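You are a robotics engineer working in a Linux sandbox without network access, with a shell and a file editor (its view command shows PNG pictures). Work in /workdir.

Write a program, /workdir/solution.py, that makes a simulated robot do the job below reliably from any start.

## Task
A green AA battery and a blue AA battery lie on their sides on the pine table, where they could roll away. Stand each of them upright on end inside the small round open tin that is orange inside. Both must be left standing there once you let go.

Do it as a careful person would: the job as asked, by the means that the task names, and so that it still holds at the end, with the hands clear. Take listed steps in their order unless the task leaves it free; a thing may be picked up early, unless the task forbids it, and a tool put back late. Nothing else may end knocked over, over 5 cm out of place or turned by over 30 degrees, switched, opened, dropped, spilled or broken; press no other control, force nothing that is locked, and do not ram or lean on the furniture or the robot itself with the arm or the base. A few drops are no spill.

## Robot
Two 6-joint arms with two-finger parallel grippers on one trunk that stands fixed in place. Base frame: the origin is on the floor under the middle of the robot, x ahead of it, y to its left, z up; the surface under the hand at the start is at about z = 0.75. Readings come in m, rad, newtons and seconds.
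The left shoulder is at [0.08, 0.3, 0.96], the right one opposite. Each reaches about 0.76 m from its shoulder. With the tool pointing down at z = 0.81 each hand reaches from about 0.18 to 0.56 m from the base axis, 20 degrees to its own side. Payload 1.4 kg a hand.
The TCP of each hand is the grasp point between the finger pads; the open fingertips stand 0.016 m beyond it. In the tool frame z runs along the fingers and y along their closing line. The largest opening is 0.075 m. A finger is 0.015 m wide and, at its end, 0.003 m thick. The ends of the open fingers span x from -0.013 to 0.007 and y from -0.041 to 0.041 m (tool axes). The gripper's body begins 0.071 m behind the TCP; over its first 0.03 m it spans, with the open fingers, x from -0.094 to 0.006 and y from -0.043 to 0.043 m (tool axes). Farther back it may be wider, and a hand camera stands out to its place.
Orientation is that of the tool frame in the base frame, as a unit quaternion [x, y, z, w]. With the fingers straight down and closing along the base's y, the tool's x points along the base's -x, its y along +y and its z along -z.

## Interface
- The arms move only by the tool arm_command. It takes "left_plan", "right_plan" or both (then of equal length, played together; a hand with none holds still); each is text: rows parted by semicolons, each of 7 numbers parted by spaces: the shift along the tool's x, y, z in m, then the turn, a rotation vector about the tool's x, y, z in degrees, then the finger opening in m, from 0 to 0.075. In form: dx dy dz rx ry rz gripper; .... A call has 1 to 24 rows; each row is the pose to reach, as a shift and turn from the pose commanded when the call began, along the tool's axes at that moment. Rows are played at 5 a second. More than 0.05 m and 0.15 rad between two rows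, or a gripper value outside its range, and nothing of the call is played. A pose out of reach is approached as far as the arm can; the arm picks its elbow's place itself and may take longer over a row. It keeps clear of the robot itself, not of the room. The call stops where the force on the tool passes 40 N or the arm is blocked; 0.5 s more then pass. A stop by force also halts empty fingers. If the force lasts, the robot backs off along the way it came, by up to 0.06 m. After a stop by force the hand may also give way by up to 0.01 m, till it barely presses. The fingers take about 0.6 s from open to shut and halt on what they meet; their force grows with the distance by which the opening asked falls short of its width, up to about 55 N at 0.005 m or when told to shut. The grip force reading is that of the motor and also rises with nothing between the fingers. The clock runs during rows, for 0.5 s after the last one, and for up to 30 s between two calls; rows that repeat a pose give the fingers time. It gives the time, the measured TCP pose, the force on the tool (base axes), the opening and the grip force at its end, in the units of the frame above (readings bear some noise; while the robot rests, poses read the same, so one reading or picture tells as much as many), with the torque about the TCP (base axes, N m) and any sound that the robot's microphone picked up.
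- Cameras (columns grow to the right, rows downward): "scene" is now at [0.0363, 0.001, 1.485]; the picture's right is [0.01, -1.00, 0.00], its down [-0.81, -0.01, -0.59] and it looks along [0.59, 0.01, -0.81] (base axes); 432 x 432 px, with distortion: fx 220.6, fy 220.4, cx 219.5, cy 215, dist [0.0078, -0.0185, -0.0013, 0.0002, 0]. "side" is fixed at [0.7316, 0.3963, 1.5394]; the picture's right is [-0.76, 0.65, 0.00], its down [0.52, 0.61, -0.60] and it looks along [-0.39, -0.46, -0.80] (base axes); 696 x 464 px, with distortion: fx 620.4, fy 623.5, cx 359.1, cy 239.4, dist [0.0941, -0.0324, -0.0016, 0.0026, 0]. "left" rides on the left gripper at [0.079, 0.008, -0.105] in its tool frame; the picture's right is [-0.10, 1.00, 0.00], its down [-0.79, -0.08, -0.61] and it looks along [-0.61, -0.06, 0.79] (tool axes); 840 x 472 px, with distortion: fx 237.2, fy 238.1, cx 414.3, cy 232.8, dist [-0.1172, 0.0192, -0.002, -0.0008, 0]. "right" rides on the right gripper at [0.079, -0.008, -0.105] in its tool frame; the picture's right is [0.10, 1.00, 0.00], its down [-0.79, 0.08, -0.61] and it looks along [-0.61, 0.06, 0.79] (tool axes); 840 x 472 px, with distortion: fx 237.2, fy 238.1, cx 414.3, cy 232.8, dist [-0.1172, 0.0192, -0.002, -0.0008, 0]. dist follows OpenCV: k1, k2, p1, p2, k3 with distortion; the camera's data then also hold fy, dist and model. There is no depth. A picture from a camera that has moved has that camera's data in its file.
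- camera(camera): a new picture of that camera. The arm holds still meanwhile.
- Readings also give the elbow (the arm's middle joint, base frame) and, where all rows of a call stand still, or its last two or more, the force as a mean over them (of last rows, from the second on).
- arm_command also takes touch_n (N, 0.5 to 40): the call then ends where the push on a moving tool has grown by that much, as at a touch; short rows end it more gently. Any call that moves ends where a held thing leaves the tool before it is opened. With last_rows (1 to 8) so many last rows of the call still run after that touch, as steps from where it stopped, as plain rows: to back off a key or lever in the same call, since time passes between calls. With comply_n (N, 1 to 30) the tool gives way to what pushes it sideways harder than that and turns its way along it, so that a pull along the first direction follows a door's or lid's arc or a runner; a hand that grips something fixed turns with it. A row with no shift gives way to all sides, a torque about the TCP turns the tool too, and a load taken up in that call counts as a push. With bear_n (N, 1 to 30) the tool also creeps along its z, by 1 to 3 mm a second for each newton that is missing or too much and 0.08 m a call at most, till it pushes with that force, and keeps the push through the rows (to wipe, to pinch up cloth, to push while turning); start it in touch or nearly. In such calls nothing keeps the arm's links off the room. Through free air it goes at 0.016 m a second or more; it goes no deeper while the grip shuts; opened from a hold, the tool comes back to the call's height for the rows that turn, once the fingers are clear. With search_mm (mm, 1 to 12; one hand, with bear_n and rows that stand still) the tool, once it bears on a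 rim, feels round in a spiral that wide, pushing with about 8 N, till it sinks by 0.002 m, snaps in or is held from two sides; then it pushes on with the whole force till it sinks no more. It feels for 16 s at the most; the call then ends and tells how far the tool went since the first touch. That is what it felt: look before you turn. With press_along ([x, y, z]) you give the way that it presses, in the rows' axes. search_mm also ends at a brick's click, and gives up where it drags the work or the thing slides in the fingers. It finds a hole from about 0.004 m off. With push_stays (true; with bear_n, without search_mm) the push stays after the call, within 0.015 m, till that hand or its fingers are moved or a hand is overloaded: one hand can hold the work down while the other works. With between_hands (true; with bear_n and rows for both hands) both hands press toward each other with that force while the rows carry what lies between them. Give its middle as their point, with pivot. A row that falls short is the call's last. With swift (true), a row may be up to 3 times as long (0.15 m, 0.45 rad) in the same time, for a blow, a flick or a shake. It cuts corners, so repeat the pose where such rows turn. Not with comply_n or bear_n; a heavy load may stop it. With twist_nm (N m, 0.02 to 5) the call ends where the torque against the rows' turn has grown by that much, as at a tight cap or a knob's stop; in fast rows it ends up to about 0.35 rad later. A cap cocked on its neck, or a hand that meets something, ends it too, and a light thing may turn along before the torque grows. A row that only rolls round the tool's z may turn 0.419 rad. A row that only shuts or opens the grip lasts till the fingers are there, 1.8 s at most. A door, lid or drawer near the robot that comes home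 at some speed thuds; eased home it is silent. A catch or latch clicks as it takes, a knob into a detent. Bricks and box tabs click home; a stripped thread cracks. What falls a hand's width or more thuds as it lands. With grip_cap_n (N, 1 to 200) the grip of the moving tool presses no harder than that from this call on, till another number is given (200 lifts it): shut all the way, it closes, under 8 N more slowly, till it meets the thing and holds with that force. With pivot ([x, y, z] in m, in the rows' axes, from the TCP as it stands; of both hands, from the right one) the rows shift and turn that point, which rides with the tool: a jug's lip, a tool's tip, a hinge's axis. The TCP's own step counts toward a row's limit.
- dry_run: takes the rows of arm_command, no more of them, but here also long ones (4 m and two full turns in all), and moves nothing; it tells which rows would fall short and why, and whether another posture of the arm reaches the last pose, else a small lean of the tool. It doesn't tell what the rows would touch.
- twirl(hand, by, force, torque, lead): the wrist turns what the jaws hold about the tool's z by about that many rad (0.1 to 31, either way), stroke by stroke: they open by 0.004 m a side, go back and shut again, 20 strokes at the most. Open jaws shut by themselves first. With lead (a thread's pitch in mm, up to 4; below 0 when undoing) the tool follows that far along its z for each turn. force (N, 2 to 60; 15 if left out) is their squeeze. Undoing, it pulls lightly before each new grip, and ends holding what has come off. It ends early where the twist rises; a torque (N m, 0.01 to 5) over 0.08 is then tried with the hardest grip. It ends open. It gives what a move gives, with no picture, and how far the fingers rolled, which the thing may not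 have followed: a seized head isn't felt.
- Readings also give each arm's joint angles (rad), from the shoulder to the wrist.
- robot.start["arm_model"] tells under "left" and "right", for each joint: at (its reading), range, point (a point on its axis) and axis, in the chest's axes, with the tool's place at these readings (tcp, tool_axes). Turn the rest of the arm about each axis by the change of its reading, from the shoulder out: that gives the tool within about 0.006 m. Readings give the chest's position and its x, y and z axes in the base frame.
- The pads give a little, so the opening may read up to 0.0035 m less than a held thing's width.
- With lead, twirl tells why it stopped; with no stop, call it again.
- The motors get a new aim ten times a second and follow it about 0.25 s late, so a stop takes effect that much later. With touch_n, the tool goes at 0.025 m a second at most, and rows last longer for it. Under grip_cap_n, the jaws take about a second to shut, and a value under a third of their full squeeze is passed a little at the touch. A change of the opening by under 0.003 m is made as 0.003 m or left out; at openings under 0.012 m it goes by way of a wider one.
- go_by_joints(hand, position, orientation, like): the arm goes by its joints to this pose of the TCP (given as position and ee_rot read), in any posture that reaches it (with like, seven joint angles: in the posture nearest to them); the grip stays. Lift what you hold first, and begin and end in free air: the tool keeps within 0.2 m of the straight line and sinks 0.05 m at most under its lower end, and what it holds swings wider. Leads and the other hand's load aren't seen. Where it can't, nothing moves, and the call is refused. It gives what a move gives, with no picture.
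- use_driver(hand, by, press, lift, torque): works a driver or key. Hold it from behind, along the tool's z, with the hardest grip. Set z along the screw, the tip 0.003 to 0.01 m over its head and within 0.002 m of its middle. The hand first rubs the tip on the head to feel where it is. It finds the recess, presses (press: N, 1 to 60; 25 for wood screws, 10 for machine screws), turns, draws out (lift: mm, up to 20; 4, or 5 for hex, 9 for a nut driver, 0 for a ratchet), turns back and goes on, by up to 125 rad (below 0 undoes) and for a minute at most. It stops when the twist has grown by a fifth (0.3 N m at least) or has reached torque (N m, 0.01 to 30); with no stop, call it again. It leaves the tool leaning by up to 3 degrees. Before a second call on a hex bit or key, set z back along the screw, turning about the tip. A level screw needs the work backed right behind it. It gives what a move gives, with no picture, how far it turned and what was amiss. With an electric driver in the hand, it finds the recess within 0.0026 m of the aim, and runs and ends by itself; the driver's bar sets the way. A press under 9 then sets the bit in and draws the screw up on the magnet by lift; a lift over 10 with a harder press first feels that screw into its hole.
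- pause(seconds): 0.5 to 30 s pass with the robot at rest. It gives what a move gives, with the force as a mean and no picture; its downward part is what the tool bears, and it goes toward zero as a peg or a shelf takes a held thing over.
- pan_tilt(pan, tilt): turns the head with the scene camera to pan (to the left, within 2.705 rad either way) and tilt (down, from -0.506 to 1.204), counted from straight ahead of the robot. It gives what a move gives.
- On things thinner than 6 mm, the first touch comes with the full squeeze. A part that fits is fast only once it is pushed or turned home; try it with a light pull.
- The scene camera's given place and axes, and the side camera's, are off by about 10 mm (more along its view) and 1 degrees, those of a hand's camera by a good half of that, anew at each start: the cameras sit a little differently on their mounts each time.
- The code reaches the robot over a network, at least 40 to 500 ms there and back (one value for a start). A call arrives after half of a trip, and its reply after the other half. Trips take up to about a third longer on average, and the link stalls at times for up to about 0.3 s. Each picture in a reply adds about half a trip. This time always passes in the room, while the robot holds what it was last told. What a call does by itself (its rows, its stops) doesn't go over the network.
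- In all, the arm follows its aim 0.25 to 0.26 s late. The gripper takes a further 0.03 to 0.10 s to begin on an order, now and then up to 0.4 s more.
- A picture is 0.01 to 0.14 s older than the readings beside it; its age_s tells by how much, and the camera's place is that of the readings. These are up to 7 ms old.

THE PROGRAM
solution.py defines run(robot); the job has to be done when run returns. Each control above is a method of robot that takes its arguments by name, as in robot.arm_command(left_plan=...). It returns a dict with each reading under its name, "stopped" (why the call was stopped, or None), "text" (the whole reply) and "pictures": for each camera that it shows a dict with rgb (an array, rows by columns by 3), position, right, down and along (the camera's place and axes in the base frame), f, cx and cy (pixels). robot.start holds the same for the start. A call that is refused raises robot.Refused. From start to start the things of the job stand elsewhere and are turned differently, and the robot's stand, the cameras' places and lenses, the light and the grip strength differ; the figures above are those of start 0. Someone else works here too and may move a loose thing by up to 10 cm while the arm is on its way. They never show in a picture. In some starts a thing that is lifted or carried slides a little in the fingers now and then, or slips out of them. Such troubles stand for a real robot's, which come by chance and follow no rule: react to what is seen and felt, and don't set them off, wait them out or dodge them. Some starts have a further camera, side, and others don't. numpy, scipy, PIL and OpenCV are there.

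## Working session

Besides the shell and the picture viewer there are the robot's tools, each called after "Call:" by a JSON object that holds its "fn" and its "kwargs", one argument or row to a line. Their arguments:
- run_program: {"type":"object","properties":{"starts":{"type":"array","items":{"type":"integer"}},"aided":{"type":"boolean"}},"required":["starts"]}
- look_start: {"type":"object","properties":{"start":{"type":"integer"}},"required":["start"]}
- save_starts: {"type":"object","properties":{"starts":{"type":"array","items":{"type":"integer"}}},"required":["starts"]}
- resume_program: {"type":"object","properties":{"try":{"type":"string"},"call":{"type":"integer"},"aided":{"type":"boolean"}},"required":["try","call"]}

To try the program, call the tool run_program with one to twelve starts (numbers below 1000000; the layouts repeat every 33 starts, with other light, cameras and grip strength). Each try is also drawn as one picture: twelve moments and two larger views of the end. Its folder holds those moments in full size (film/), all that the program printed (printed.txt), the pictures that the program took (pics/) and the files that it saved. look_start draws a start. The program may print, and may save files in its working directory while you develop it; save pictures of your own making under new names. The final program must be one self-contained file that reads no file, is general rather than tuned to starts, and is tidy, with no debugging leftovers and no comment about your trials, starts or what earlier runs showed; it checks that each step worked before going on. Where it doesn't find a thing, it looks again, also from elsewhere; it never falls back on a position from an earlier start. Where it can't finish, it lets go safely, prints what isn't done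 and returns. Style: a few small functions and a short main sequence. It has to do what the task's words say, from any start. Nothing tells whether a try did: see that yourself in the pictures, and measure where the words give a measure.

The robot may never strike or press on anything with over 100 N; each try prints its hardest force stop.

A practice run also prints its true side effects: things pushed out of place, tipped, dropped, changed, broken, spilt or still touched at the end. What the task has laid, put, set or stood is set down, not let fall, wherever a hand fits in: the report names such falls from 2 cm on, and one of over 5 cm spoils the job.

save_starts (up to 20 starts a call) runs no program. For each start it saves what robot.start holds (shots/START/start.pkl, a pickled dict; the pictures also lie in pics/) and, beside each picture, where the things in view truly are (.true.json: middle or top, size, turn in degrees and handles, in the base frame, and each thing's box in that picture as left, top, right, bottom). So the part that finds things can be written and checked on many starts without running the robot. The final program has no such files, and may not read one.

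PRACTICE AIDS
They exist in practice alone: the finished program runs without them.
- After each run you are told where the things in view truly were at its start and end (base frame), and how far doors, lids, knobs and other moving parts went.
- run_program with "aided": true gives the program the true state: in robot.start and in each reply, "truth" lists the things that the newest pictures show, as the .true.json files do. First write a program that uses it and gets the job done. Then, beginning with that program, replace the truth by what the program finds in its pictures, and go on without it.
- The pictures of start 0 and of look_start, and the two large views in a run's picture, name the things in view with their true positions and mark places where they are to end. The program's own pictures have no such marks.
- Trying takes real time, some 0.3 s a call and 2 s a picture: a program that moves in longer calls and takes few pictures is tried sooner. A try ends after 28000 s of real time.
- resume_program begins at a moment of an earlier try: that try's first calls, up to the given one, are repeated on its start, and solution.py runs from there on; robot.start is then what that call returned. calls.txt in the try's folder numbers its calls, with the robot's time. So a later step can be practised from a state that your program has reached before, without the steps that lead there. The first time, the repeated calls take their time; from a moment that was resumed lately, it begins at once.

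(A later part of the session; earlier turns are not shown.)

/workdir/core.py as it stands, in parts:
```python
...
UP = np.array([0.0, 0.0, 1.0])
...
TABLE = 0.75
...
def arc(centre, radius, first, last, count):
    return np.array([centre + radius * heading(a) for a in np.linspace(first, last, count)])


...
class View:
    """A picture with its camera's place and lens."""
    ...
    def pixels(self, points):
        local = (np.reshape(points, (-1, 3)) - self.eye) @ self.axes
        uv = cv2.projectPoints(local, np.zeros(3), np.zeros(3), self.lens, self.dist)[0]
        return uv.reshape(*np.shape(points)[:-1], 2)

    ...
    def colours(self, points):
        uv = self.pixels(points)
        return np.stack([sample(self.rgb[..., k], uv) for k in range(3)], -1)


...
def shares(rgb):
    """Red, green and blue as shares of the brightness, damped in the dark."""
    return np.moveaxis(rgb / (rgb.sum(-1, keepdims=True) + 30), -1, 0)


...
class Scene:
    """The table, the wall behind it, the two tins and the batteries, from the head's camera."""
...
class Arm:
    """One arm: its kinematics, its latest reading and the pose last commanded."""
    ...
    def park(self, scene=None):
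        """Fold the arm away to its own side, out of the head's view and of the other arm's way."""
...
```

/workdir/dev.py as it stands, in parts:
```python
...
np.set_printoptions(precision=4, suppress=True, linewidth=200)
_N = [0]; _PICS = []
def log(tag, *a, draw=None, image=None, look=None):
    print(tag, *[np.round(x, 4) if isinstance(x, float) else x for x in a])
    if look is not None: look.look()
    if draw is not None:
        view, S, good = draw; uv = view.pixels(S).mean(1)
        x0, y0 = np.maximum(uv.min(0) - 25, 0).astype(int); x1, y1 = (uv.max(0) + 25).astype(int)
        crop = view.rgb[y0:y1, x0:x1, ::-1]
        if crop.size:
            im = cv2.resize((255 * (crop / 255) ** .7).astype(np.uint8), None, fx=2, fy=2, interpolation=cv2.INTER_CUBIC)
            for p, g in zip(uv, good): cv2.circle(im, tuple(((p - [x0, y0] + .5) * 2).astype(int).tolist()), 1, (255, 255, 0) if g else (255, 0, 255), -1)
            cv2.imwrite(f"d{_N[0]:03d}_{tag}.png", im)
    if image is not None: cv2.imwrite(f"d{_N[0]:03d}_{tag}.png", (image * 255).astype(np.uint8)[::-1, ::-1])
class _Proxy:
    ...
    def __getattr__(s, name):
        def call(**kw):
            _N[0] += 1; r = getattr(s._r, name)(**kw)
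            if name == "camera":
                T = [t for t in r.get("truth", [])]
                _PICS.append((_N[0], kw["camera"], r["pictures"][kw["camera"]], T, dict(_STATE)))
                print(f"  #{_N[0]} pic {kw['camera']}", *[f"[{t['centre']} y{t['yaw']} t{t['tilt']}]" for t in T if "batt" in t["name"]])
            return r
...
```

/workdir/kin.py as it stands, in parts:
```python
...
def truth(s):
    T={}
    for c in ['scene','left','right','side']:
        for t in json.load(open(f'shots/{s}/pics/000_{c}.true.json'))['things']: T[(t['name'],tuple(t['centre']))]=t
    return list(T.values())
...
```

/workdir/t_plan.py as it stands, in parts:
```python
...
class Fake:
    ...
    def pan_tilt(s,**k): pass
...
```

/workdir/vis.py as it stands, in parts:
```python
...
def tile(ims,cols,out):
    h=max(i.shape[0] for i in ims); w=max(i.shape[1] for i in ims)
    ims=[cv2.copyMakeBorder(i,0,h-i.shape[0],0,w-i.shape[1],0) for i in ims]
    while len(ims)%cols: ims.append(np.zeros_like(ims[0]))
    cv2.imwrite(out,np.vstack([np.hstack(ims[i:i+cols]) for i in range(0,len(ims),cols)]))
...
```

View /workdir/v/b.png

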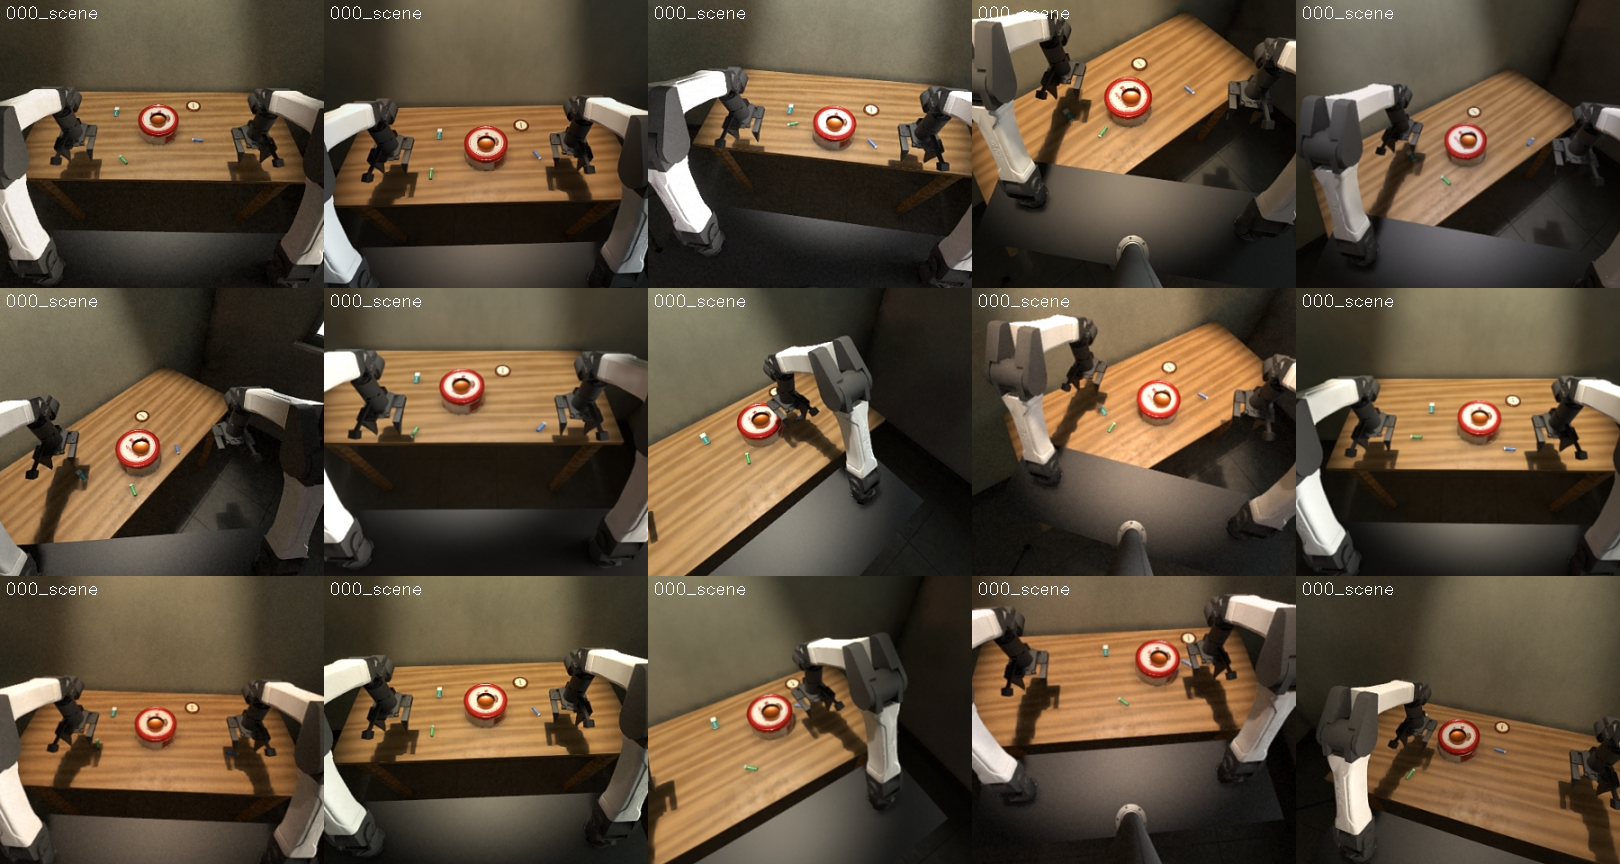

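```bash
cd /workdir && cat > col.py <<'EOF'


def _run(robot):
    arms = [Arm(robot, "left"), Arm(robot, "right")]
    for arm in arms:
        arm.park()
    robot.pan_tilt(pan=0.0, tilt=1.0)
    View(robot, "scene")
EOF
cat core.py dev.py col.py > solution.py
```

```text
(no output)
```

Call:
{"fn": "run_program", "kwargs": {
  "starts": [0,1,2,3,4,5,6,7,8,9,10,11],
  "aided": true
}}

```text
start 0: the program ran to its end; ended at 8 s after 6 calls; force stops 0; side effects: none; picture: runs/007_start0/film.png
truly, at the start (base frame, m): rechargeable aa battery middle [0.468, 0.178, 0.757], turned 43.0 degrees; round pick tin middle [0.624, 0.03, 0.84], turned 0.0 degrees; rechargeable aa battery middle [0.578, -0.149, 0.757], turned 85.0 degrees; lid middle [0.644, 0.03, 0.82], turned 0.0 degrees; eraser middle [0.754, 0.25, 0.756], turned 0.0 degrees; tin of toffees middle [0.644, 0.03, 0.788], turned 0.0 degrees
truly, at the end (base frame, m): rechargeable aa battery middle [0.468, 0.178, 0.757], turned 43.0 degrees; round pick tin middle [0.624, 0.03, 0.84], turned 0.0 degrees; rechargeable aa battery middle [0.578, -0.149, 0.757], turned 85.0 degrees
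  #1 l t1.2 [0.3971 0.3025 0.9846] lag [-0.6 -0.1 -5.4] [ 0.   0.9 -0.1] F[-0.6, 0.1, -4.3] w0.075 
  #2 l t3.0 [0.1359 0.5087 0.9898] lag [ 0.7  2.1 -0.2] [ 0.1  0.5 -0.4] F[1.2, 3.5, 2.2] w0.075 
  #3 r t4.3 [ 0.3969 -0.3029  0.9852] lag [-1.2 -0.5 -4.8] [ 0.1  0.8 -0. ] F[-1.7, -0.4, -2.8] w0.075 
  #4 r t6.2 [ 0.1343 -0.5094  0.9895] lag [-0.9 -2.6 -0.5] [-0.2  0.4  0.4] F[2.6, -4.2, 2.2] w0.075 
  #6 pic scene [[0.468, 0.178, 0.757] y43.0 t0] [[0.578, -0.149, 0.757] y85.0 t0]

start 1: the program ran to its end; ended at 6 s after 6 calls; force stops 0; side effects: none; picture: runs/007_start1/film.png
truly, at the start (base frame, m): rechargeable aa battery middle [0.456, 0.312, 0.757], turned -45.0 degrees; round pick tin middle [0.52, 0.073, 0.84], turned 0.0 degrees; rechargeable aa battery middle [0.515, -0.135, 0.757], turned -97.0 degrees; lid middle [0.54, 0.073, 0.82], turned 0.0 degrees; eraser middle [0.65, 0.293, 0.756], turned 0.0 degrees; tin of toffees middle [0.54, 0.073, 0.788], turned 0.0 degrees; pick tin lid middle [0.7, -0.107, 0.753], turned 0.0 degrees
truly, at the end (base frame, m): rechargeable aa battery middle [0.456, 0.312, 0.757], turned -45.0 degrees; round pick tin middle [0.52, 0.073, 0.84], turned 0.0 degrees; rechargeable aa battery middle [0.515, -0.135, 0.757], turned -97.0 degrees
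  #1 l t1.0 [0.3967 0.2991 0.9847] lag [ 0.3  0.4 -5.3] [ 0.   0.9 -0.1] F[4.2, -1.3, 0.5] w0.0751 
  #2 l t2.6 [0.1357 0.5093 0.9897] lag [ 0.6  2.6 -0.3] [0.2 0.4 0.2] F[1.5, 1.3, 0.8] w0.0751 
  #3 r t3.6 [ 0.3977 -0.2997  0.9849] lag [-0.1  0.3 -5.1] [-0.   0.7  0. ] F[0.4, 0.1, -1.2] w0.0751 
  #4 r t5.1 [ 0.1349 -0.5091  0.9891] lag [-0.2 -2.4 -0.9] [0.  0.7 0.3] F[2.3, -4.0, 1.7] w0.0751 
  #6 pic scene [[0.456, 0.312, 0.757] y-45.0 t0] [[0.515, -0.135, 0.757] y-97.0 t0]

start 2: the program ran to its end; ended at 6 s after 6 calls; force stops 0; side effects: none; picture: runs/007_start2/film.png
truly, at the start (base frame, m): rechargeable aa battery middle [0.359, 0.169, 0.757], turned -112.0 degrees; round pick tin middle [0.52, -0.099, 0.84], turned 0.0 degrees; rechargeable aa battery middle [0.309, -0.358, 0.757], turned -29.0 degrees; lid middle [0.54, -0.099, 0.82], turned 0.0 degrees; tin of toffees middle [0.54, -0.099, 0.788], turned 0.0 degrees; pick tin lid middle [0.7, -0.279, 0.753], turned 0.0 degrees; eraser middle [0.65, 0.121, 0.756], turned 0.0 degrees
truly, at the end (base frame, m): rechargeable aa battery middle [0.359, 0.169, 0.757], turned -112.0 degrees; round pick tin middle [0.52, -0.099, 0.84], turned 0.0 degrees; rechargeable aa battery middle [0.309, -0.358, 0.757], turned -29.0 degrees
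  #1 l t1.0 [0.3959 0.3    0.9846] lag [-0.6 -0.3 -5.4] [0.  0.9 0. ] F[-2.1, -0.2, -3.7] w0.075 
  #2 l t2.6 [0.1359 0.5097 0.9892] lag [ 0.7  3.  -0.8] [0.3 0.2 0. ] F[3.0, 4.7, 2.4] w0.075 
  #3 r t3.5 [ 0.3981 -0.2962  0.9848] lag [ 0.5 -0.1 -5.2] [0. 1. 0.] F[6.5, 0.4, -0.1] w0.075 
  #4 r t5.1 [ 0.1362 -0.5089  0.9891] lag [ 1.  -2.2 -0.9] [-0. -0. -0.] F[2.1, -2.7, 1.0] w0.075 
  #6 pic scene [[0.359, 0.169, 0.757] y-112.0 t0] [[0.309, -0.358, 0.757] y-29.0 t0]

start 3: the program ran to its end; ended at 7 s after 6 calls; force stops 0; side effects: none; picture: runs/007_start3/film.png
truly, at the start (base frame, m): rechargeable aa battery middle [0.455, 0.209, 0.757], turned 3.0 degrees; round pick tin middle [0.541, -0.02, 0.84], turned 0.0 degrees; rechargeable aa battery middle [0.537, -0.246, 0.757], turned -153.0 degrees; eraser middle [0.671, 0.2, 0.756], turned 0.0 degrees; lid middle [0.561, -0.02, 0.82], turned 0.0 degrees; tin of toffees middle [0.561, -0.02, 0.788], turned 0.0 degrees; pick tin lid middle [0.721, -0.2, 0.753], turned 0.0 degrees
truly, at the end (base frame, m): rechargeable aa battery middle [0.455, 0.209, 0.757], turned 3.0 degrees; round pick tin middle [0.541, -0.02, 0.84], turned 0.0 degrees; rechargeable aa battery middle [0.537, -0.246, 0.757], turned -153.0 degrees
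  #1 l t1.1 [0.3942 0.2987 0.985 ] lag [ 0.1 -0.9 -4.9] [ 0.1  0.9 -0.1] F[6.2, 0.9, 1.4] w0.0749 
  #2 l t2.8 [0.1366 0.511  0.9897] lag [ 1.5  4.4 -0.3] [0.6 0.4 0.2] F[2.2, 1.9, 1.4] w0.0749 
  #3 r t3.9 [ 0.3976 -0.301   0.9842] lag [-0.6  0.2 -5.8] [-0.   0.7  0.1] F[-2.5, -0.1, -3.2] w0.0749 
  #4 r t5.6 [ 0.1347 -0.5096  0.99  ] lag [-0.4 -2.8  0. ] [-0.1  0.5  0.8] F[2.3, -4.5, 1.8] w0.0749 
  #6 pic scene [[0.455, 0.209, 0.757] y3.0 t0] [[0.537, -0.246, 0.757] y-153.0 t0]

start 4: the program ran to its end; ended at 7 s after 6 calls; force stops 0; side effects: none; picture: runs/007_start4/film.png
truly, at the start (base frame, m): rechargeable aa battery middle [0.389, -0.06, 0.757], turned 131.0 degrees; round pick tin middle [0.47, -0.213, 0.84], turned 0.0 degrees; rechargeable aa battery middle [0.274, -0.319, 0.757], turned 91.0 degrees; lid middle [0.49, -0.213, 0.82], turned 0.0 degrees; tin of toffees middle [0.49, -0.213, 0.788], turned 0.0 degrees; pick tin lid middle [0.65, -0.393, 0.753], turned 0.0 degrees; eraser middle [0.6, 0.007, 0.756], turned 0.0 degrees
truly, at the end (base frame, m): rechargeable aa battery middle [0.389, -0.06, 0.757], turned 131.0 degrees; round pick tin middle [0.47, -0.213, 0.84], turned 0.0 degrees; rechargeable aa battery middle [0.274, -0.319, 0.757], turned 91.0 degrees
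  #1 l t1.0 [0.3928 0.2972 0.9856] lag [-0.5 -0.3 -4.3] [-0.1  1.  -0. ] F[-4.2, -1.4, -3.6] w0.075 
  #2 l t2.5 [0.1362 0.51   0.9897] lag [ 1.1  3.2 -0.3] [0.3 0.2 0.2] F[1.7, 3.9, 1.7] w0.075 
  #3 r t3.5 [ 0.3966 -0.3007  0.9854] lag [-0.4 -0.2 -4.6] [-0.   1.   0.2] F[1.5, 0.2, -1.7] w0.075 
  #4 r t5.1 [ 0.1354 -0.5107  0.9923] lag [ 0.3 -4.1  2.3] [-0.5  0.3  0.9] F[1.4, -3.3, 2.8] w0.075 
  #6 pic scene [[0.389, -0.06, 0.757] y131.0 t0] [[0.274, -0.319, 0.757] y91.0 t0]

start 5: the program ran to its end; ended at 7 s after 6 calls; force stops 0; side effects: none; picture: runs/007_start5/film.png
truly, at the start (base frame, m): rechargeable aa battery middle [0.406, 0.129, 0.757], turned 79.0 degrees; round pick tin middle [0.52, -0.15, 0.84], turned 0.0 degrees; rechargeable aa battery middle [0.366, -0.446, 0.757], turned 88.0 degrees; lid middle [0.54, -0.15, 0.82], turned 0.0 degrees; tin of toffees middle [0.54, -0.15, 0.788], turned 0.0 degrees; pick tin lid middle [0.7, -0.33, 0.753], turned 0.0 degrees; eraser middle [0.65, 0.07, 0.756], turned 0.0 degrees
truly, at the end (base frame, m): rechargeable aa battery middle [0.406, 0.129, 0.757], turned 79.0 degrees; round pick tin middle [0.52, -0.15, 0.84], turned 0.0 degrees; rechargeable aa battery middle [0.366, -0.446, 0.757], turned 88.0 degrees
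  #1 l t1.1 [0.3994 0.2983 0.9847] lag [-0.3 -0.6 -5.3] [-0.   0.9 -0.1] F[-2.6, 0.1, -3.2] w0.075 
  #2 l t2.7 [0.1355 0.5081 0.9899] lag [ 0.1  1.3 -0.1] [-0.1  0.1 -0.8] F[1.4, 3.5, 1.2] w0.075 
  #3 r t3.8 [ 0.3945 -0.3034  0.9852] lag [-0.9 -0.4 -4.8] [-0.   0.9  0.1] F[-2.0, 0.2, -2.3] w0.075 
  #4 r t5.4 [ 0.1361 -0.5099  0.9895] lag [ 0.7 -3.3 -0.5] [-0.5  0.3 -0.2] F[1.3, 0.5, 1.0] w0.075 
  #6 pic scene [[0.406, 0.129, 0.757] y79.0 t0] [[0.366, -0.446, 0.757] y88.0 t0]

start 6: the program ran to its end; ended at 8 s after 6 calls; force stops 0; side effects: none; picture: runs/007_start6/film.png
truly, at the start (base frame, m): rechargeable aa battery middle [0.381, -0.001, 0.757], turned 49.0 degrees; round pick tin middle [0.52, -0.155, 0.84], turned 0.0 degrees; rechargeable aa battery middle [0.555, -0.299, 0.757], turned -129.0 degrees; lid middle [0.54, -0.155, 0.82], turned 0.0 degrees; tin of toffees middle [0.54, -0.155, 0.788], turned 0.0 degrees; pick tin lid middle [0.7, -0.335, 0.753], turned 0.0 degrees; eraser middle [0.65, 0.065, 0.756], turned 0.0 degrees
truly, at the end (base frame, m): rechargeable aa battery middle [0.381, -0.001, 0.757], turned 49.0 degrees; round pick tin middle [0.52, -0.155, 0.84], turned 0.0 degrees; rechargeable aa battery middle [0.555, -0.299, 0.757], turned -129.0 degrees
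  #1 l t1.1 [0.3959 0.303  0.9849] lag [-0.2  0.3 -5.1] [0.  0.9 0. ] F[2.4, -0.3, -0.9] w0.075 
  #2 l t2.9 [0.136  0.5095 0.9897] lag [ 0.7  2.8 -0.3] [0.3 0.2 0.5] F[1.9, 3.9, 2.5] w0.075 
  #3 r t4.1 [ 0.3962 -0.3019  0.9851] lag [-0.9 -0.3 -4.9] [ 0.1  0.9 -0.1] F[-4.9, 0.1, -3.8] w0.075 
  #4 r t5.9 [ 0.1355 -0.5101  0.9896] lag [ 0.2 -3.4 -0.4] [-0.2  0.3  0.4] F[1.6, -3.3, 0.9] w0.075 
  #6 pic scene [[0.381, -0.001, 0.757] y49.0 t0] [[0.555, -0.299, 0.757] y-129.0 t0]

start 7: the program ran to its end; ended at 6 s after 6 calls; force stops 0; side effects: none; picture: runs/007_start7/film.png
truly, at the start (base frame, m): rechargeable aa battery middle [0.547, 0.336, 0.757], turned 88.0 degrees; round pick tin middle [0.57, 0.122, 0.84], turned 0.0 degrees; rechargeable aa battery middle [0.407, -0.186, 0.757], turned 27.0 degrees; pick tin lid middle [0.75, -0.058, 0.753], turned 0.0 degrees
truly, at the end (base frame, m): rechargeable aa battery middle [0.547, 0.336, 0.757], turned 88.0 degrees; round pick tin middle [0.57, 0.122, 0.84], turned 0.0 degrees; rechargeable aa battery middle [0.407, -0.186, 0.757], turned 27.0 degrees
  #1 l t1.0 [0.2855 0.5722 0.9845] lag [ 1.  -1.1 -5.5] [-0.5  0.7  0. ] F[4.8, 3.2, 1.3] w0.075 
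  #2 l t2.1 [0.1362 0.5081 0.9894] lag [ 0.9  1.6 -0.6] [-0.3  0.3 -0.2] F[3.3, 4.3, 2.6] w0.075 
  #3 r t3.1 [ 0.3971 -0.2998  0.985 ] lag [-0.3  0.7 -5. ] [-0.   0.9  0.1] F[6.2, -0.4, 1.0] w0.075 
  #4 r t4.6 [ 0.1349 -0.5101  0.9895] lag [-0.4 -3.2 -0.5] [-0.3  0.5  0.1] F[3.2, -4.0, 2.0] w0.075 
  #6 pic scene [[0.547, 0.336, 0.757] y88.0 t0] [[0.407, -0.186, 0.757] y27.0 t0]

start 8: the program ran to its end; ended at 8 s after 6 calls; force stops 0; side effects: none; picture: runs/007_start8/film.png
truly, at the start (base frame, m): rechargeable aa battery middle [0.574, 0.313, 0.757], turned -156.0 degrees; round pick tin middle [0.52, 0.126, 0.84], turned 0.0 degrees; rechargeable aa battery middle [0.473, -0.067, 0.757], turned -158.0 degrees; pick tin lid middle [0.7, -0.054, 0.753], turned 0.0 degrees
truly, at the end (base frame, m): rechargeable aa battery middle [0.574, 0.313, 0.757], turned -156.0 degrees; round pick tin middle [0.52, 0.126, 0.84], turned 0.0 degrees; rechargeable aa battery middle [0.473, -0.067, 0.757], turned -158.0 degrees
  #1 l t1.2 [0.272  0.5871 0.9845] lag [ 0.4 -0.9 -5.5] [-0.8  0.6  0.2] F[-1.8, -1.4, -1.8] w0.0751 
  #2 l t2.6 [0.1349 0.5074 0.9898] lag [-0.3  0.8 -0.2] [-0.2  0.2 -0.5] F[2.1, 4.3, 1.9] w0.0751 
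  #3 r t4.0 [ 0.3967 -0.3012  0.9849] lag [-0.6 -0.4 -5.1] [ 0.1  1.  -0. ] F[3.9, 0.4, -0.1] w0.0751 
  #4 r t5.8 [ 0.1352 -0.5103  0.9896] lag [-0.  -3.5 -0.4] [-0.4  0.3  0.2] F[1.3, -3.4, 2.1] w0.0751 
  #6 pic scene [[0.574, 0.313, 0.757] y-156.0 t0] [[0.473, -0.067, 0.757] y-158.0 t0]

start 9: the program ran to its end; ended at 7 s after 6 calls; force stops 0; side effects: none; picture: runs/007_start9/film.png
truly, at the start (base frame, m): rechargeable aa battery middle [0.343, 0.314, 0.757], turned -13.0 degrees; round pick tin middle [0.52, 0.163, 0.84], turned 0.0 degrees; rechargeable aa battery middle [0.557, -0.026, 0.757], turned -95.0 degrees; lid middle [0.54, 0.163, 0.82], turned 0.0 degrees; tin of toffees middle [0.54, 0.163, 0.788], turned 0.0 degrees; eraser middle [0.65, 0.383, 0.756], turned 0.0 degrees; pick tin lid middle [0.7, -0.017, 0.753], turned 0.0 degrees
truly, at the end (base frame, m): rechargeable aa battery middle [0.343, 0.314, 0.757], turned -13.0 degrees; round pick tin middle [0.52, 0.163, 0.84], turned 0.0 degrees; rechargeable aa battery middle [0.557, -0.026, 0.757], turned -95.0 degrees
  #1 l t1.0 [0.3968 0.2999 0.9849] lag [-1.   0.2 -5.1] [-0.1  0.6  0. ] F[-1.1, -0.4, -2.6] w0.0749 
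  #2 l t2.6 [0.1349 0.5091 0.9897] lag [-0.4  2.3 -0.3] [ 0.2  0.4 -0.4] F[1.5, 3.2, 2.2] w0.0749 
  #3 r t3.6 [ 0.3963 -0.3017  0.9852] lag [-0.5 -0.7 -4.8] [ 0.   0.8 -0. ] F[-4.0, -0.1, -3.7] w0.0749 
  #4 r t5.2 [ 0.1367 -0.5096  0.9892] lag [ 1.4 -3.  -0.8] [-0.4  0.1 -0.3] F[3.4, -4.2, 2.0] w0.0749 
  #6 pic scene [[0.343, 0.314, 0.757] y-13.0 t0] [[0.557, -0.026, 0.757] y-95.0 t0]

start 10: the program ran to its end; ended at 7 s after 6 calls; force stops 0; side effects: none; picture: runs/007_start10/film.png
truly, at the start (base frame, m): rechargeable aa battery middle [0.513, 0.299, 0.757], turned 175.0 degrees; round pick tin middle [0.52, 0.061, 0.84], turned 0.0 degrees; rechargeable aa battery middle [0.308, -0.149, 0.757], turned 36.0 degrees; lid middle [0.54, 0.061, 0.82], turned 0.0 degrees; eraser middle [0.65, 0.281, 0.756], turned 0.0 degrees; tin of toffees middle [0.54, 0.061, 0.788], turned 0.0 degrees; pick tin lid middle [0.7, -0.119, 0.753], turned 0.0 degrees
truly, at the end (base frame, m): rechargeable aa battery middle [0.513, 0.299, 0.757], turned 175.0 degrees; round pick tin middle [0.52, 0.061, 0.84], turned 0.0 degrees; rechargeable aa battery middle [0.308, -0.149, 0.757], turned 36.0 degrees
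  #1 l t1.0 [0.3974 0.2984 0.9854] lag [-0.6 -0.4 -4.6] [ 0.   0.4 -0.1] F[0.8, 0.2, -1.6] w0.0751 
  #2 l t2.6 [0.1354 0.5089 0.9894] lag [ 0.1  2.4 -0.6] [ 0.1  0.4 -0.4] F[2.0, 2.7, 1.5] w0.0751 
  #3 r t3.6 [ 0.394  -0.3032  0.9856] lag [-0.1 -0.1 -4.3] [-0.   0.7 -0.1] F[-1.5, -0.2, -1.9] w0.0751 
  #4 r t5.2 [ 0.136  -0.5101  0.9889] lag [ 0.7 -3.2 -1.1] [-0.1  0.5 -0.3] F[1.7, -4.0, 2.1] w0.0751 
  #6 pic scene [[0.513, 0.299, 0.757] y175.0 t0] [[0.308, -0.149, 0.757] y36.0 t0]

start 11: the program ran to its end; ended at 7 s after 6 calls; force stops 0; side effects: none; picture: runs/007_start11/film.png
truly, at the start (base frame, m): rechargeable aa battery middle [0.591, 0.172, 0.757], turned 113.0 degrees; round pick tin middle [0.552, -0.02, 0.84], turned 0.0 degrees; rechargeable aa battery middle [0.525, -0.197, 0.757], turned -142.0 degrees; eraser middle [0.682, 0.2, 0.756], turned 0.0 degrees; lid middle [0.572, -0.02, 0.82], turned 0.0 degrees; tin of toffees middle [0.572, -0.02, 0.788], turned 0.0 degrees; pick tin lid middle [0.732, -0.2, 0.753], turned 0.0 degrees
truly, at the end (base frame, m): rechargeable aa battery middle [0.591, 0.172, 0.757], turned 113.0 degrees; round pick tin middle [0.552, -0.02, 0.84], turned 0.0 degrees; rechargeable aa battery middle [0.525, -0.197, 0.757], turned -142.0 degrees
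  #1 l t1.0 [0.4003 0.298  0.9843] lag [-0.1  0.3 -5.7] [-0.1  1.1 -0. ] F[4.0, 0.1, -0.3] w0.0749 
  #2 l t2.7 [0.1356 0.5058 0.9861] lag [ 0.3 -0.9 -3.9] [-0.5  0.2  0.4] F[0.7, -0.2, -0.9] w0.0749 
  #3 r t3.7 [ 0.396  -0.2994  0.9852] lag [-1.4 -0.1 -4.8] [-0.   0.9  0.1] F[-3.4, 0.9, -3.5] w0.0749 
  #4 r t5.2 [ 0.1359 -0.5105  0.9896] lag [ 0.6 -3.8 -0.4] [-0.3  0.  -0.2] F[2.3, -1.5, 0.1] w0.0749 
  #6 pic scene [[0.591, 0.172, 0.757] y113.0 t0] [[0.525, -0.197, 0.757] y-142.0 t0]
```

```bash
cd /workdir && python3 - <<'EOF'
s=open('dev.py').read()
s=s.replace('_N = [0]; _PICS = []','''_N = [0]; _PICS = []
_F = open("trace.txt", "w"); _print = print
def _tr(*a): _print(*a, file=_F); _F.flush()
def print(*a): _tr("PRINT", *a); _print(*a)''')
s=s.replace('    print(tag,','    _tr(tag,').replace('print(f"  #','_tr(f"  #')
open('dev.py','w').write(s)
EOF
cat core.py dev.py col.py > solution.py
```

```text
(no output)
```

Call:
{"fn": "run_program", "kwargs": {
  "starts": [12,13,14,17,18,20,21,23,24,25,27,31],
  "aided": true
}}

```text
start 12: the program ran to its end; ended at 8 s after 6 calls; force stops 0; side effects: none; picture: runs/008_start12/film.png
truly, at the start (base frame, m): rechargeable aa battery middle [0.342, 0.175, 0.757], turned 157.0 degrees; round pick tin middle [0.462, 0.08, 0.84], turned 45.0 degrees; rechargeable aa battery middle [0.596, -0.156, 0.757], turned -128.0 degrees; eraser middle [0.398, 0.327, 0.756], turned 45.0 degrees; lid middle [0.476, 0.094, 0.82], turned 45.0 degrees; tin of toffees middle [0.476, 0.094, 0.788], turned 45.0 degrees; pick tin lid middle [0.716, 0.08, 0.753], turned 45.0 degrees
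truly, at the end (base frame, m): rechargeable aa battery middle [0.342, 0.175, 0.757], turned 157.0 degrees; round pick tin middle [0.462, 0.08, 0.84], turned 45.0 degrees; rechargeable aa battery middle [0.596, -0.156, 0.757], turned -128.0 degrees; eraser middle [0.398, 0.327, 0.756], turned 45.0 degrees

start 13: the program ran to its end; ended at 7 s after 6 calls; force stops 0; side effects: none; picture: runs/008_start13/film.png
truly, at the start (base frame, m): rechargeable aa battery middle [0.498, 0.388, 0.757], turned -11.0 degrees; round pick tin middle [0.52, 0.117, 0.84], turned 0.0 degrees; rechargeable aa battery middle [0.425, -0.162, 0.757], turned 125.0 degrees; lid middle [0.54, 0.117, 0.82], turned 0.0 degrees; tin of toffees middle [0.54, 0.117, 0.788], turned 0.0 degrees; eraser middle [0.65, 0.337, 0.756], turned 0.0 degrees; pick tin lid middle [0.7, -0.063, 0.753], turned 0.0 degrees
truly, at the end (base frame, m): rechargeable aa battery middle [0.498, 0.388, 0.757], turned -11.0 degrees; round pick tin middle [0.52, 0.117, 0.84], turned 0.0 degrees; rechargeable aa battery middle [0.425, -0.162, 0.757], turned 125.0 degrees

start 14: the program ran to its end; ended at 7 s after 6 calls; force stops 0; side effects: none; picture: runs/008_start14/film.png
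truly, at the start (base frame, m): rechargeable aa battery middle [0.526, 0.153, 0.757], turned -49.0 degrees; round pick tin middle [0.52, -0.135, 0.84], turned 0.0 degrees; rechargeable aa battery middle [0.488, -0.454, 0.757], turned 6.0 degrees; lid middle [0.54, -0.135, 0.82], turned 0.0 degrees; tin of toffees middle [0.54, -0.135, 0.788], turned 0.0 degrees; pick tin lid middle [0.7, -0.315, 0.753], turned 0.0 degrees; eraser middle [0.65, 0.085, 0.756], turned 0.0 degrees
truly, at the end (base frame, m): rechargeable aa battery middle [0.526, 0.153, 0.757], turned -49.0 degrees; round pick tin middle [0.52, -0.135, 0.84], turned 0.0 degrees; rechargeable aa battery middle [0.488, -0.454, 0.757], turned 6.0 degrees

start 17: the program ran to its end; ended at 8 s after 6 calls; force stops 0; side effects: none; picture: runs/008_start17/film.png
truly, at the start (base frame, m): rechargeable aa battery middle [0.582, 0.146, 0.757], turned -58.0 degrees; round pick tin middle [0.57, -0.066, 0.84], turned 0.0 degrees; rechargeable aa battery middle [0.612, -0.283, 0.757], turned -6.0 degrees; lid middle [0.59, -0.066, 0.82], turned 0.0 degrees; tin of toffees middle [0.59, -0.066, 0.788], turned 0.0 degrees; eraser middle [0.7, 0.154, 0.756], turned 0.0 degrees; pick tin lid middle [0.75, -0.246, 0.753], turned 0.0 degrees
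truly, at the end (base frame, m): rechargeable aa battery middle [0.582, 0.146, 0.757], turned -58.0 degrees; round pick tin middle [0.57, -0.066, 0.84], turned 0.0 degrees; rechargeable aa battery middle [0.612, -0.283, 0.757], turned -6.0 degrees

start 18: the program ran to its end; ended at 8 s after 6 calls; force stops 0; side effects: none; picture: runs/008_start18/film.png
truly, at the start (base frame, m): rechargeable aa battery middle [0.361, 0.136, 0.757], turned 57.0 degrees; round pick tin middle [0.518, 0.065, 0.84], turned 45.0 degrees; rechargeable aa battery middle [0.614, -0.218, 0.757], turned -31.0 degrees; eraser middle [0.454, 0.313, 0.756], turned 45.0 degrees; lid middle [0.532, 0.079, 0.82], turned 45.0 degrees; tin of toffees middle [0.532, 0.079, 0.788], turned 45.0 degrees
truly, at the end (base frame, m): rechargeable aa battery middle [0.361, 0.136, 0.757], turned 57.0 degrees; round pick tin middle [0.518, 0.065, 0.84], turned 45.0 degrees; rechargeable aa battery middle [0.614, -0.218, 0.757], turned -31.0 degrees; eraser middle [0.454, 0.313, 0.756], turned 45.0 degrees

start 20: the program ran to its end; ended at 8 s after 6 calls; force stops 0; side effects: none; picture: runs/008_start20/film.png
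truly, at the start (base frame, m): rechargeable aa battery middle [0.344, 0.068, 0.757], turned 23.0 degrees; round pick tin middle [0.484, 0.031, 0.84], turned 45.0 degrees; rechargeable aa battery middle [0.518, -0.126, 0.757], turned -170.0 degrees; eraser middle [0.42, 0.279, 0.756], turned 45.0 degrees; lid middle [0.498, 0.045, 0.82], turned 45.0 degrees; tin of toffees middle [0.498, 0.045, 0.788], turned 45.0 degrees
truly, at the end (base frame, m): rechargeable aa battery middle [0.344, 0.068, 0.757], turned 23.0 degrees; round pick tin middle [0.484, 0.031, 0.84], turned 45.0 degrees; rechargeable aa battery middle [0.518, -0.126, 0.757], turned -170.0 degrees; eraser middle [0.42, 0.279, 0.756], turned 45.0 degrees

start 21: the program ran to its end; ended at 7 s after 6 calls; force stops 0; side effects: none; picture: runs/008_start21/film.png
truly, at the start (base frame, m): rechargeable aa battery middle [0.47, 0.262, 0.757], turned 156.0 degrees; round pick tin middle [0.636, 0.08, 0.84], turned 0.0 degrees; rechargeable aa battery middle [0.495, -0.237, 0.757], turned -44.0 degrees; lid middle [0.656, 0.08, 0.82], turned 0.0 degrees; tin of toffees middle [0.656, 0.08, 0.788], turned 0.0 degrees; eraser middle [0.766, 0.3, 0.756], turned 0.0 degrees
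truly, at the end (base frame, m): rechargeable aa battery middle [0.47, 0.262, 0.757], turned 156.0 degrees; round pick tin middle [0.636, 0.08, 0.84], turned 0.0 degrees; rechargeable aa battery middle [0.495, -0.237, 0.757], turned -44.0 degrees

start 23: the program ran to its end; ended at 7 s after 6 calls; force stops 0; side effects: none; picture: runs/008_start23/film.png
truly, at the start (base frame, m): rechargeable aa battery middle [0.45, -0.09, 0.757], turned -17.0 degrees; round pick tin middle [0.52, -0.212, 0.84], turned 0.0 degrees; rechargeable aa battery middle [0.488, -0.39, 0.757], turned -68.0 degrees; lid middle [0.54, -0.212, 0.82], turned 0.0 degrees; tin of toffees middle [0.54, -0.212, 0.788], turned 0.0 degrees; pick tin lid middle [0.7, -0.392, 0.753], turned 0.0 degrees; eraser middle [0.65, 0.008, 0.756], turned 0.0 degrees
truly, at the end (base frame, m): rechargeable aa battery middle [0.45, -0.09, 0.757], turned -17.0 degrees; round pick tin middle [0.52, -0.212, 0.84], turned 0.0 degrees; rechargeable aa battery middle [0.488, -0.39, 0.757], turned -68.0 degrees

start 24: the program ran to its end; ended at 7 s after 6 calls; force stops 0; side effects: none; picture: runs/008_start24/film.png
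truly, at the start (base frame, m): rechargeable aa battery middle [0.32, 0.187, 0.757], turned -16.0 degrees; round pick tin middle [0.458, 0.006, 0.84], turned 45.0 degrees; rechargeable aa battery middle [0.582, -0.177, 0.757], turned -112.0 degrees; eraser middle [0.395, 0.253, 0.756], turned 45.0 degrees; lid middle [0.472, 0.02, 0.82], turned 45.0 degrees; tin of toffees middle [0.472, 0.02, 0.788], turned 45.0 degrees; pick tin lid middle [0.713, 0.006, 0.753], turned 45.0 degrees
truly, at the end (base frame, m): rechargeable aa battery middle [0.32, 0.187, 0.757], turned -16.0 degrees; round pick tin middle [0.458, 0.006, 0.84], turned 45.0 degrees; rechargeable aa battery middle [0.582, -0.177, 0.757], turned -112.0 degrees; eraser middle [0.395, 0.253, 0.756], turned 45.0 degrees

start 25: the program ran to its end; ended at 6 s after 6 calls; force stops 0; side effects: none; picture: runs/008_start25/film.png
truly, at the start (base frame, m): rechargeable aa battery middle [0.467, 0.103, 0.757], turned -174.0 degrees; round pick tin middle [0.57, -0.155, 0.84], turned 0.0 degrees; rechargeable aa battery middle [0.399, -0.441, 0.757], turned 101.0 degrees; lid middle [0.59, -0.155, 0.82], turned 0.0 degrees; tin of toffees middle [0.59, -0.155, 0.788], turned 0.0 degrees; pick tin lid middle [0.75, -0.335, 0.753], turned 0.0 degrees; eraser middle [0.7, 0.065, 0.756], turned 0.0 degrees
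truly, at the end (base frame, m): rechargeable aa battery middle [0.467, 0.103, 0.757], turned -174.0 degrees; round pick tin middle [0.57, -0.155, 0.84], turned 0.0 degrees; rechargeable aa battery middle [0.399, -0.441, 0.757], turned 101.0 degrees

start 27: the program ran to its end; ended at 8 s after 6 calls; force stops 0; side effects: none; picture: runs/008_start27/film.png
truly, at the start (base frame, m): rechargeable aa battery middle [0.528, 0.202, 0.757], turned 87.0 degrees; round pick tin middle [0.568, -0.07, 0.84], turned 0.0 degrees; rechargeable aa battery middle [0.47, -0.194, 0.757], turned 86.0 degrees; lid middle [0.588, -0.07, 0.82], turned 0.0 degrees; tin of toffees middle [0.588, -0.07, 0.788], turned 0.0 degrees; eraser middle [0.698, 0.15, 0.756], turned 0.0 degrees; pick tin lid middle [0.748, -0.25, 0.753], turned 0.0 degrees
truly, at the end (base frame, m): rechargeable aa battery middle [0.528, 0.202, 0.757], turned 87.0 degrees; round pick tin middle [0.568, -0.07, 0.84], turned 0.0 degrees; rechargeable aa battery middle [0.47, -0.194, 0.757], turned 86.0 degrees

start 31: the program ran to its end; ended at 8 s after 6 calls; force stops 0; side effects: none; picture: runs/008_start31/film.png
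truly, at the start (base frame, m): rechargeable aa battery middle [0.471, 0.284, 0.757], turned 21.0 degrees; round pick tin middle [0.528, 0.03, 0.84], turned 0.0 degrees; rechargeable aa battery middle [0.447, -0.306, 0.757], turned -95.0 degrees; eraser middle [0.658, 0.25, 0.756], turned 0.0 degrees; lid middle [0.548, 0.03, 0.82], turned 0.0 degrees; tin of toffees middle [0.548, 0.03, 0.788], turned 0.0 degrees; pick tin lid middle [0.708, -0.15, 0.753], turned 0.0 degrees
truly, at the end (base frame, m): rechargeable aa battery middle [0.471, 0.284, 0.757], turned 21.0 degrees; round pick tin middle [0.528, 0.03, 0.84], turned 0.0 degrees; rechargeable aa battery middle [0.447, -0.306, 0.757], turned -95.0 degrees
```

```bash
cd /workdir && cat > sc_data.py <<'EOF'
import pickle,glob,re
def scenes():
    for d in sorted(glob.glob('runs/00[78]_start*'),key=lambda d:int(d.split('start')[1])):
        s=int(d.split('start')[1]); L=pickle.load(open(d+'/log.pkl','rb'))
        yield s,L[0][2]
EOF
python3 - <<'EOF'
import cv2,numpy as np
from sc_data import scenes
from vis import tile
ims=[]
for s,p in scenes():
    im=np.ascontiguousarray(p['rgb'][90:330,50:390,::-1]); cv2.putText(im,str(s),(5,18),0,.55,(255,255,255),1); ims.append(im)
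tile(ims,5,'v/a.png')
EOF
```

```text
(no output)
```

View /workdir/v/a.png

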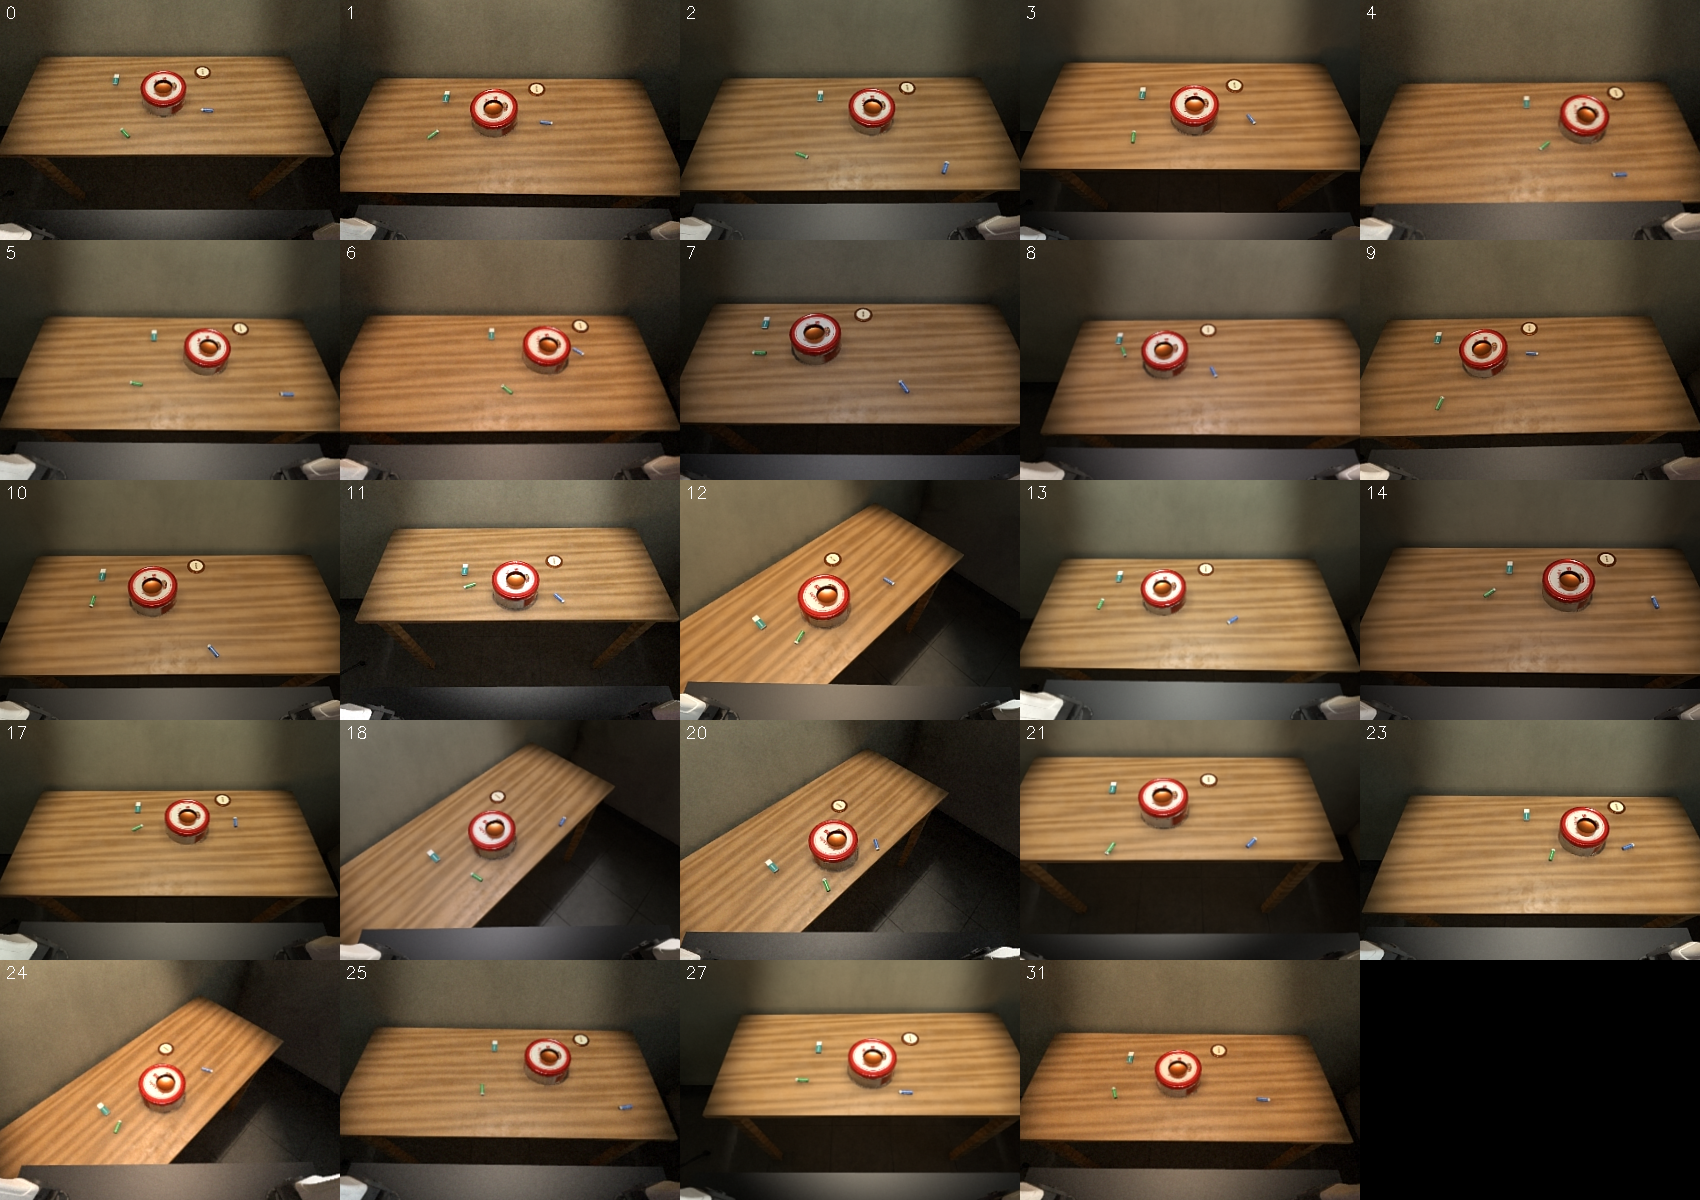

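```bash
cd /workdir && cat > t_sc.py <<'EOF'
exec(open('core.py').read())
from sc_data import scenes
from kin import truth
from vis import tile
np.set_printoptions(precision=3,suppress=True,linewidth=200)
def log(*a,image=None,**k): pass
class Fake:
    def __init__(s,p): s.p=p
    def camera(s,camera): return {'pictures':{camera:s.p}}
    def pan_tilt(s,**k): pass
ims=[]
for s,p in scenes():
    sc=Scene(Fake(p)); v=sc.view; T=truth(s)
    B=sorted([t for t in T if 'batt' in t['name']],key=lambda t:-t['centre'][1])+[t for t in T if t['name']=='eraser']
    tin=np.array([t['centre'] for t in T if t['name']=='round pick tin'][0]); err=(sc.tin-tin)*[1,1,0]
    ring=sc.lid*[1,1,0]+arc(TABLE*UP,.17,0,6.28,100); wood=np.median(v.colours(ring),0)
    lab=np.median(v.colours(arc(sc.lid,.06,0,6.28,100)),0)
    o=f'{s} wood {shares(wood)} {wood.sum():.0f} lab {shares(lab)}'
    row=[]
    for t in B:
        u=np.round(v.pixels(np.array(t['centre'])+err)).astype(int)
        c=v.rgb[u[1]-12:u[1]+13,u[0]-12:u[0]+13]
        row.append(cv2.resize(np.clip(c*400/wood.sum(),0,255).astype(np.uint8)[...,::-1],None,fx=6,fy=6,interpolation=cv2.INTER_NEAREST))
    ims.append(np.hstack(row)); print(o)
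tile(ims,4,'v/a.png')
EOF
python3 t_sc.py
```

```text
0 wood [0.418 0.31  0.198] 371 lab [0.351 0.319 0.287]
1 wood [0.426 0.307 0.192] 370 lab [0.356 0.318 0.282]
2 wood [0.409 0.31  0.2  ] 337 lab [0.34  0.322 0.292]
3 wood [0.43  0.308 0.189] 385 lab [0.35  0.322 0.285]
4 wood [0.433 0.302 0.183] 333 lab [0.362 0.318 0.273]
5 wood [0.418 0.31  0.198] 377 lab [0.35  0.319 0.288]
6 wood [0.439 0.302 0.186] 379 lab [0.361 0.317 0.279]
7 wood [0.395 0.298 0.214] 295 lab [0.325 0.313 0.31 ]
8 wood [0.413 0.302 0.208] 358 lab [0.343 0.313 0.3  ]
9 wood [0.43  0.299 0.181] 306 lab [0.359 0.318 0.271]
10 wood [0.426 0.308 0.183] 331 lab [0.36  0.318 0.274]
11 wood [0.408 0.313 0.217] 450 lab [0.323 0.321 0.318]
12 wood [0.434 0.315 0.186] 431 lab [0.343 0.329 0.287]
13 wood [0.405 0.318 0.213] 442 lab [0.327 0.324 0.31 ]
14 wood [0.411 0.296 0.2  ] 294 lab [0.342 0.316 0.289]
17 wood [0.423 0.312 0.19 ] 371 lab [0.349 0.325 0.283]
18 wood [0.396 0.308 0.227] 401 lab [0.334 0.314 0.31 ]
20 wood [0.413 0.313 0.204] 400 lab [0.343 0.324 0.293]
21 wood [0.415 0.311 0.209] 436 lab [0.331 0.325 0.304]
23 wood [0.415 0.311 0.203] 396 lab [0.337 0.328 0.295]
24 wood [0.44  0.312 0.188] 472 lab [0.334 0.33  0.297]
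25 wood [0.425 0.306 0.191] 357 lab [0.345 0.319 0.291]
27 wood [0.422 0.312 0.205] 459 lab [0.329 0.327 0.306]
31 wood [0.441 0.309 0.177] 384 lab [0.369 0.321 0.267]
```

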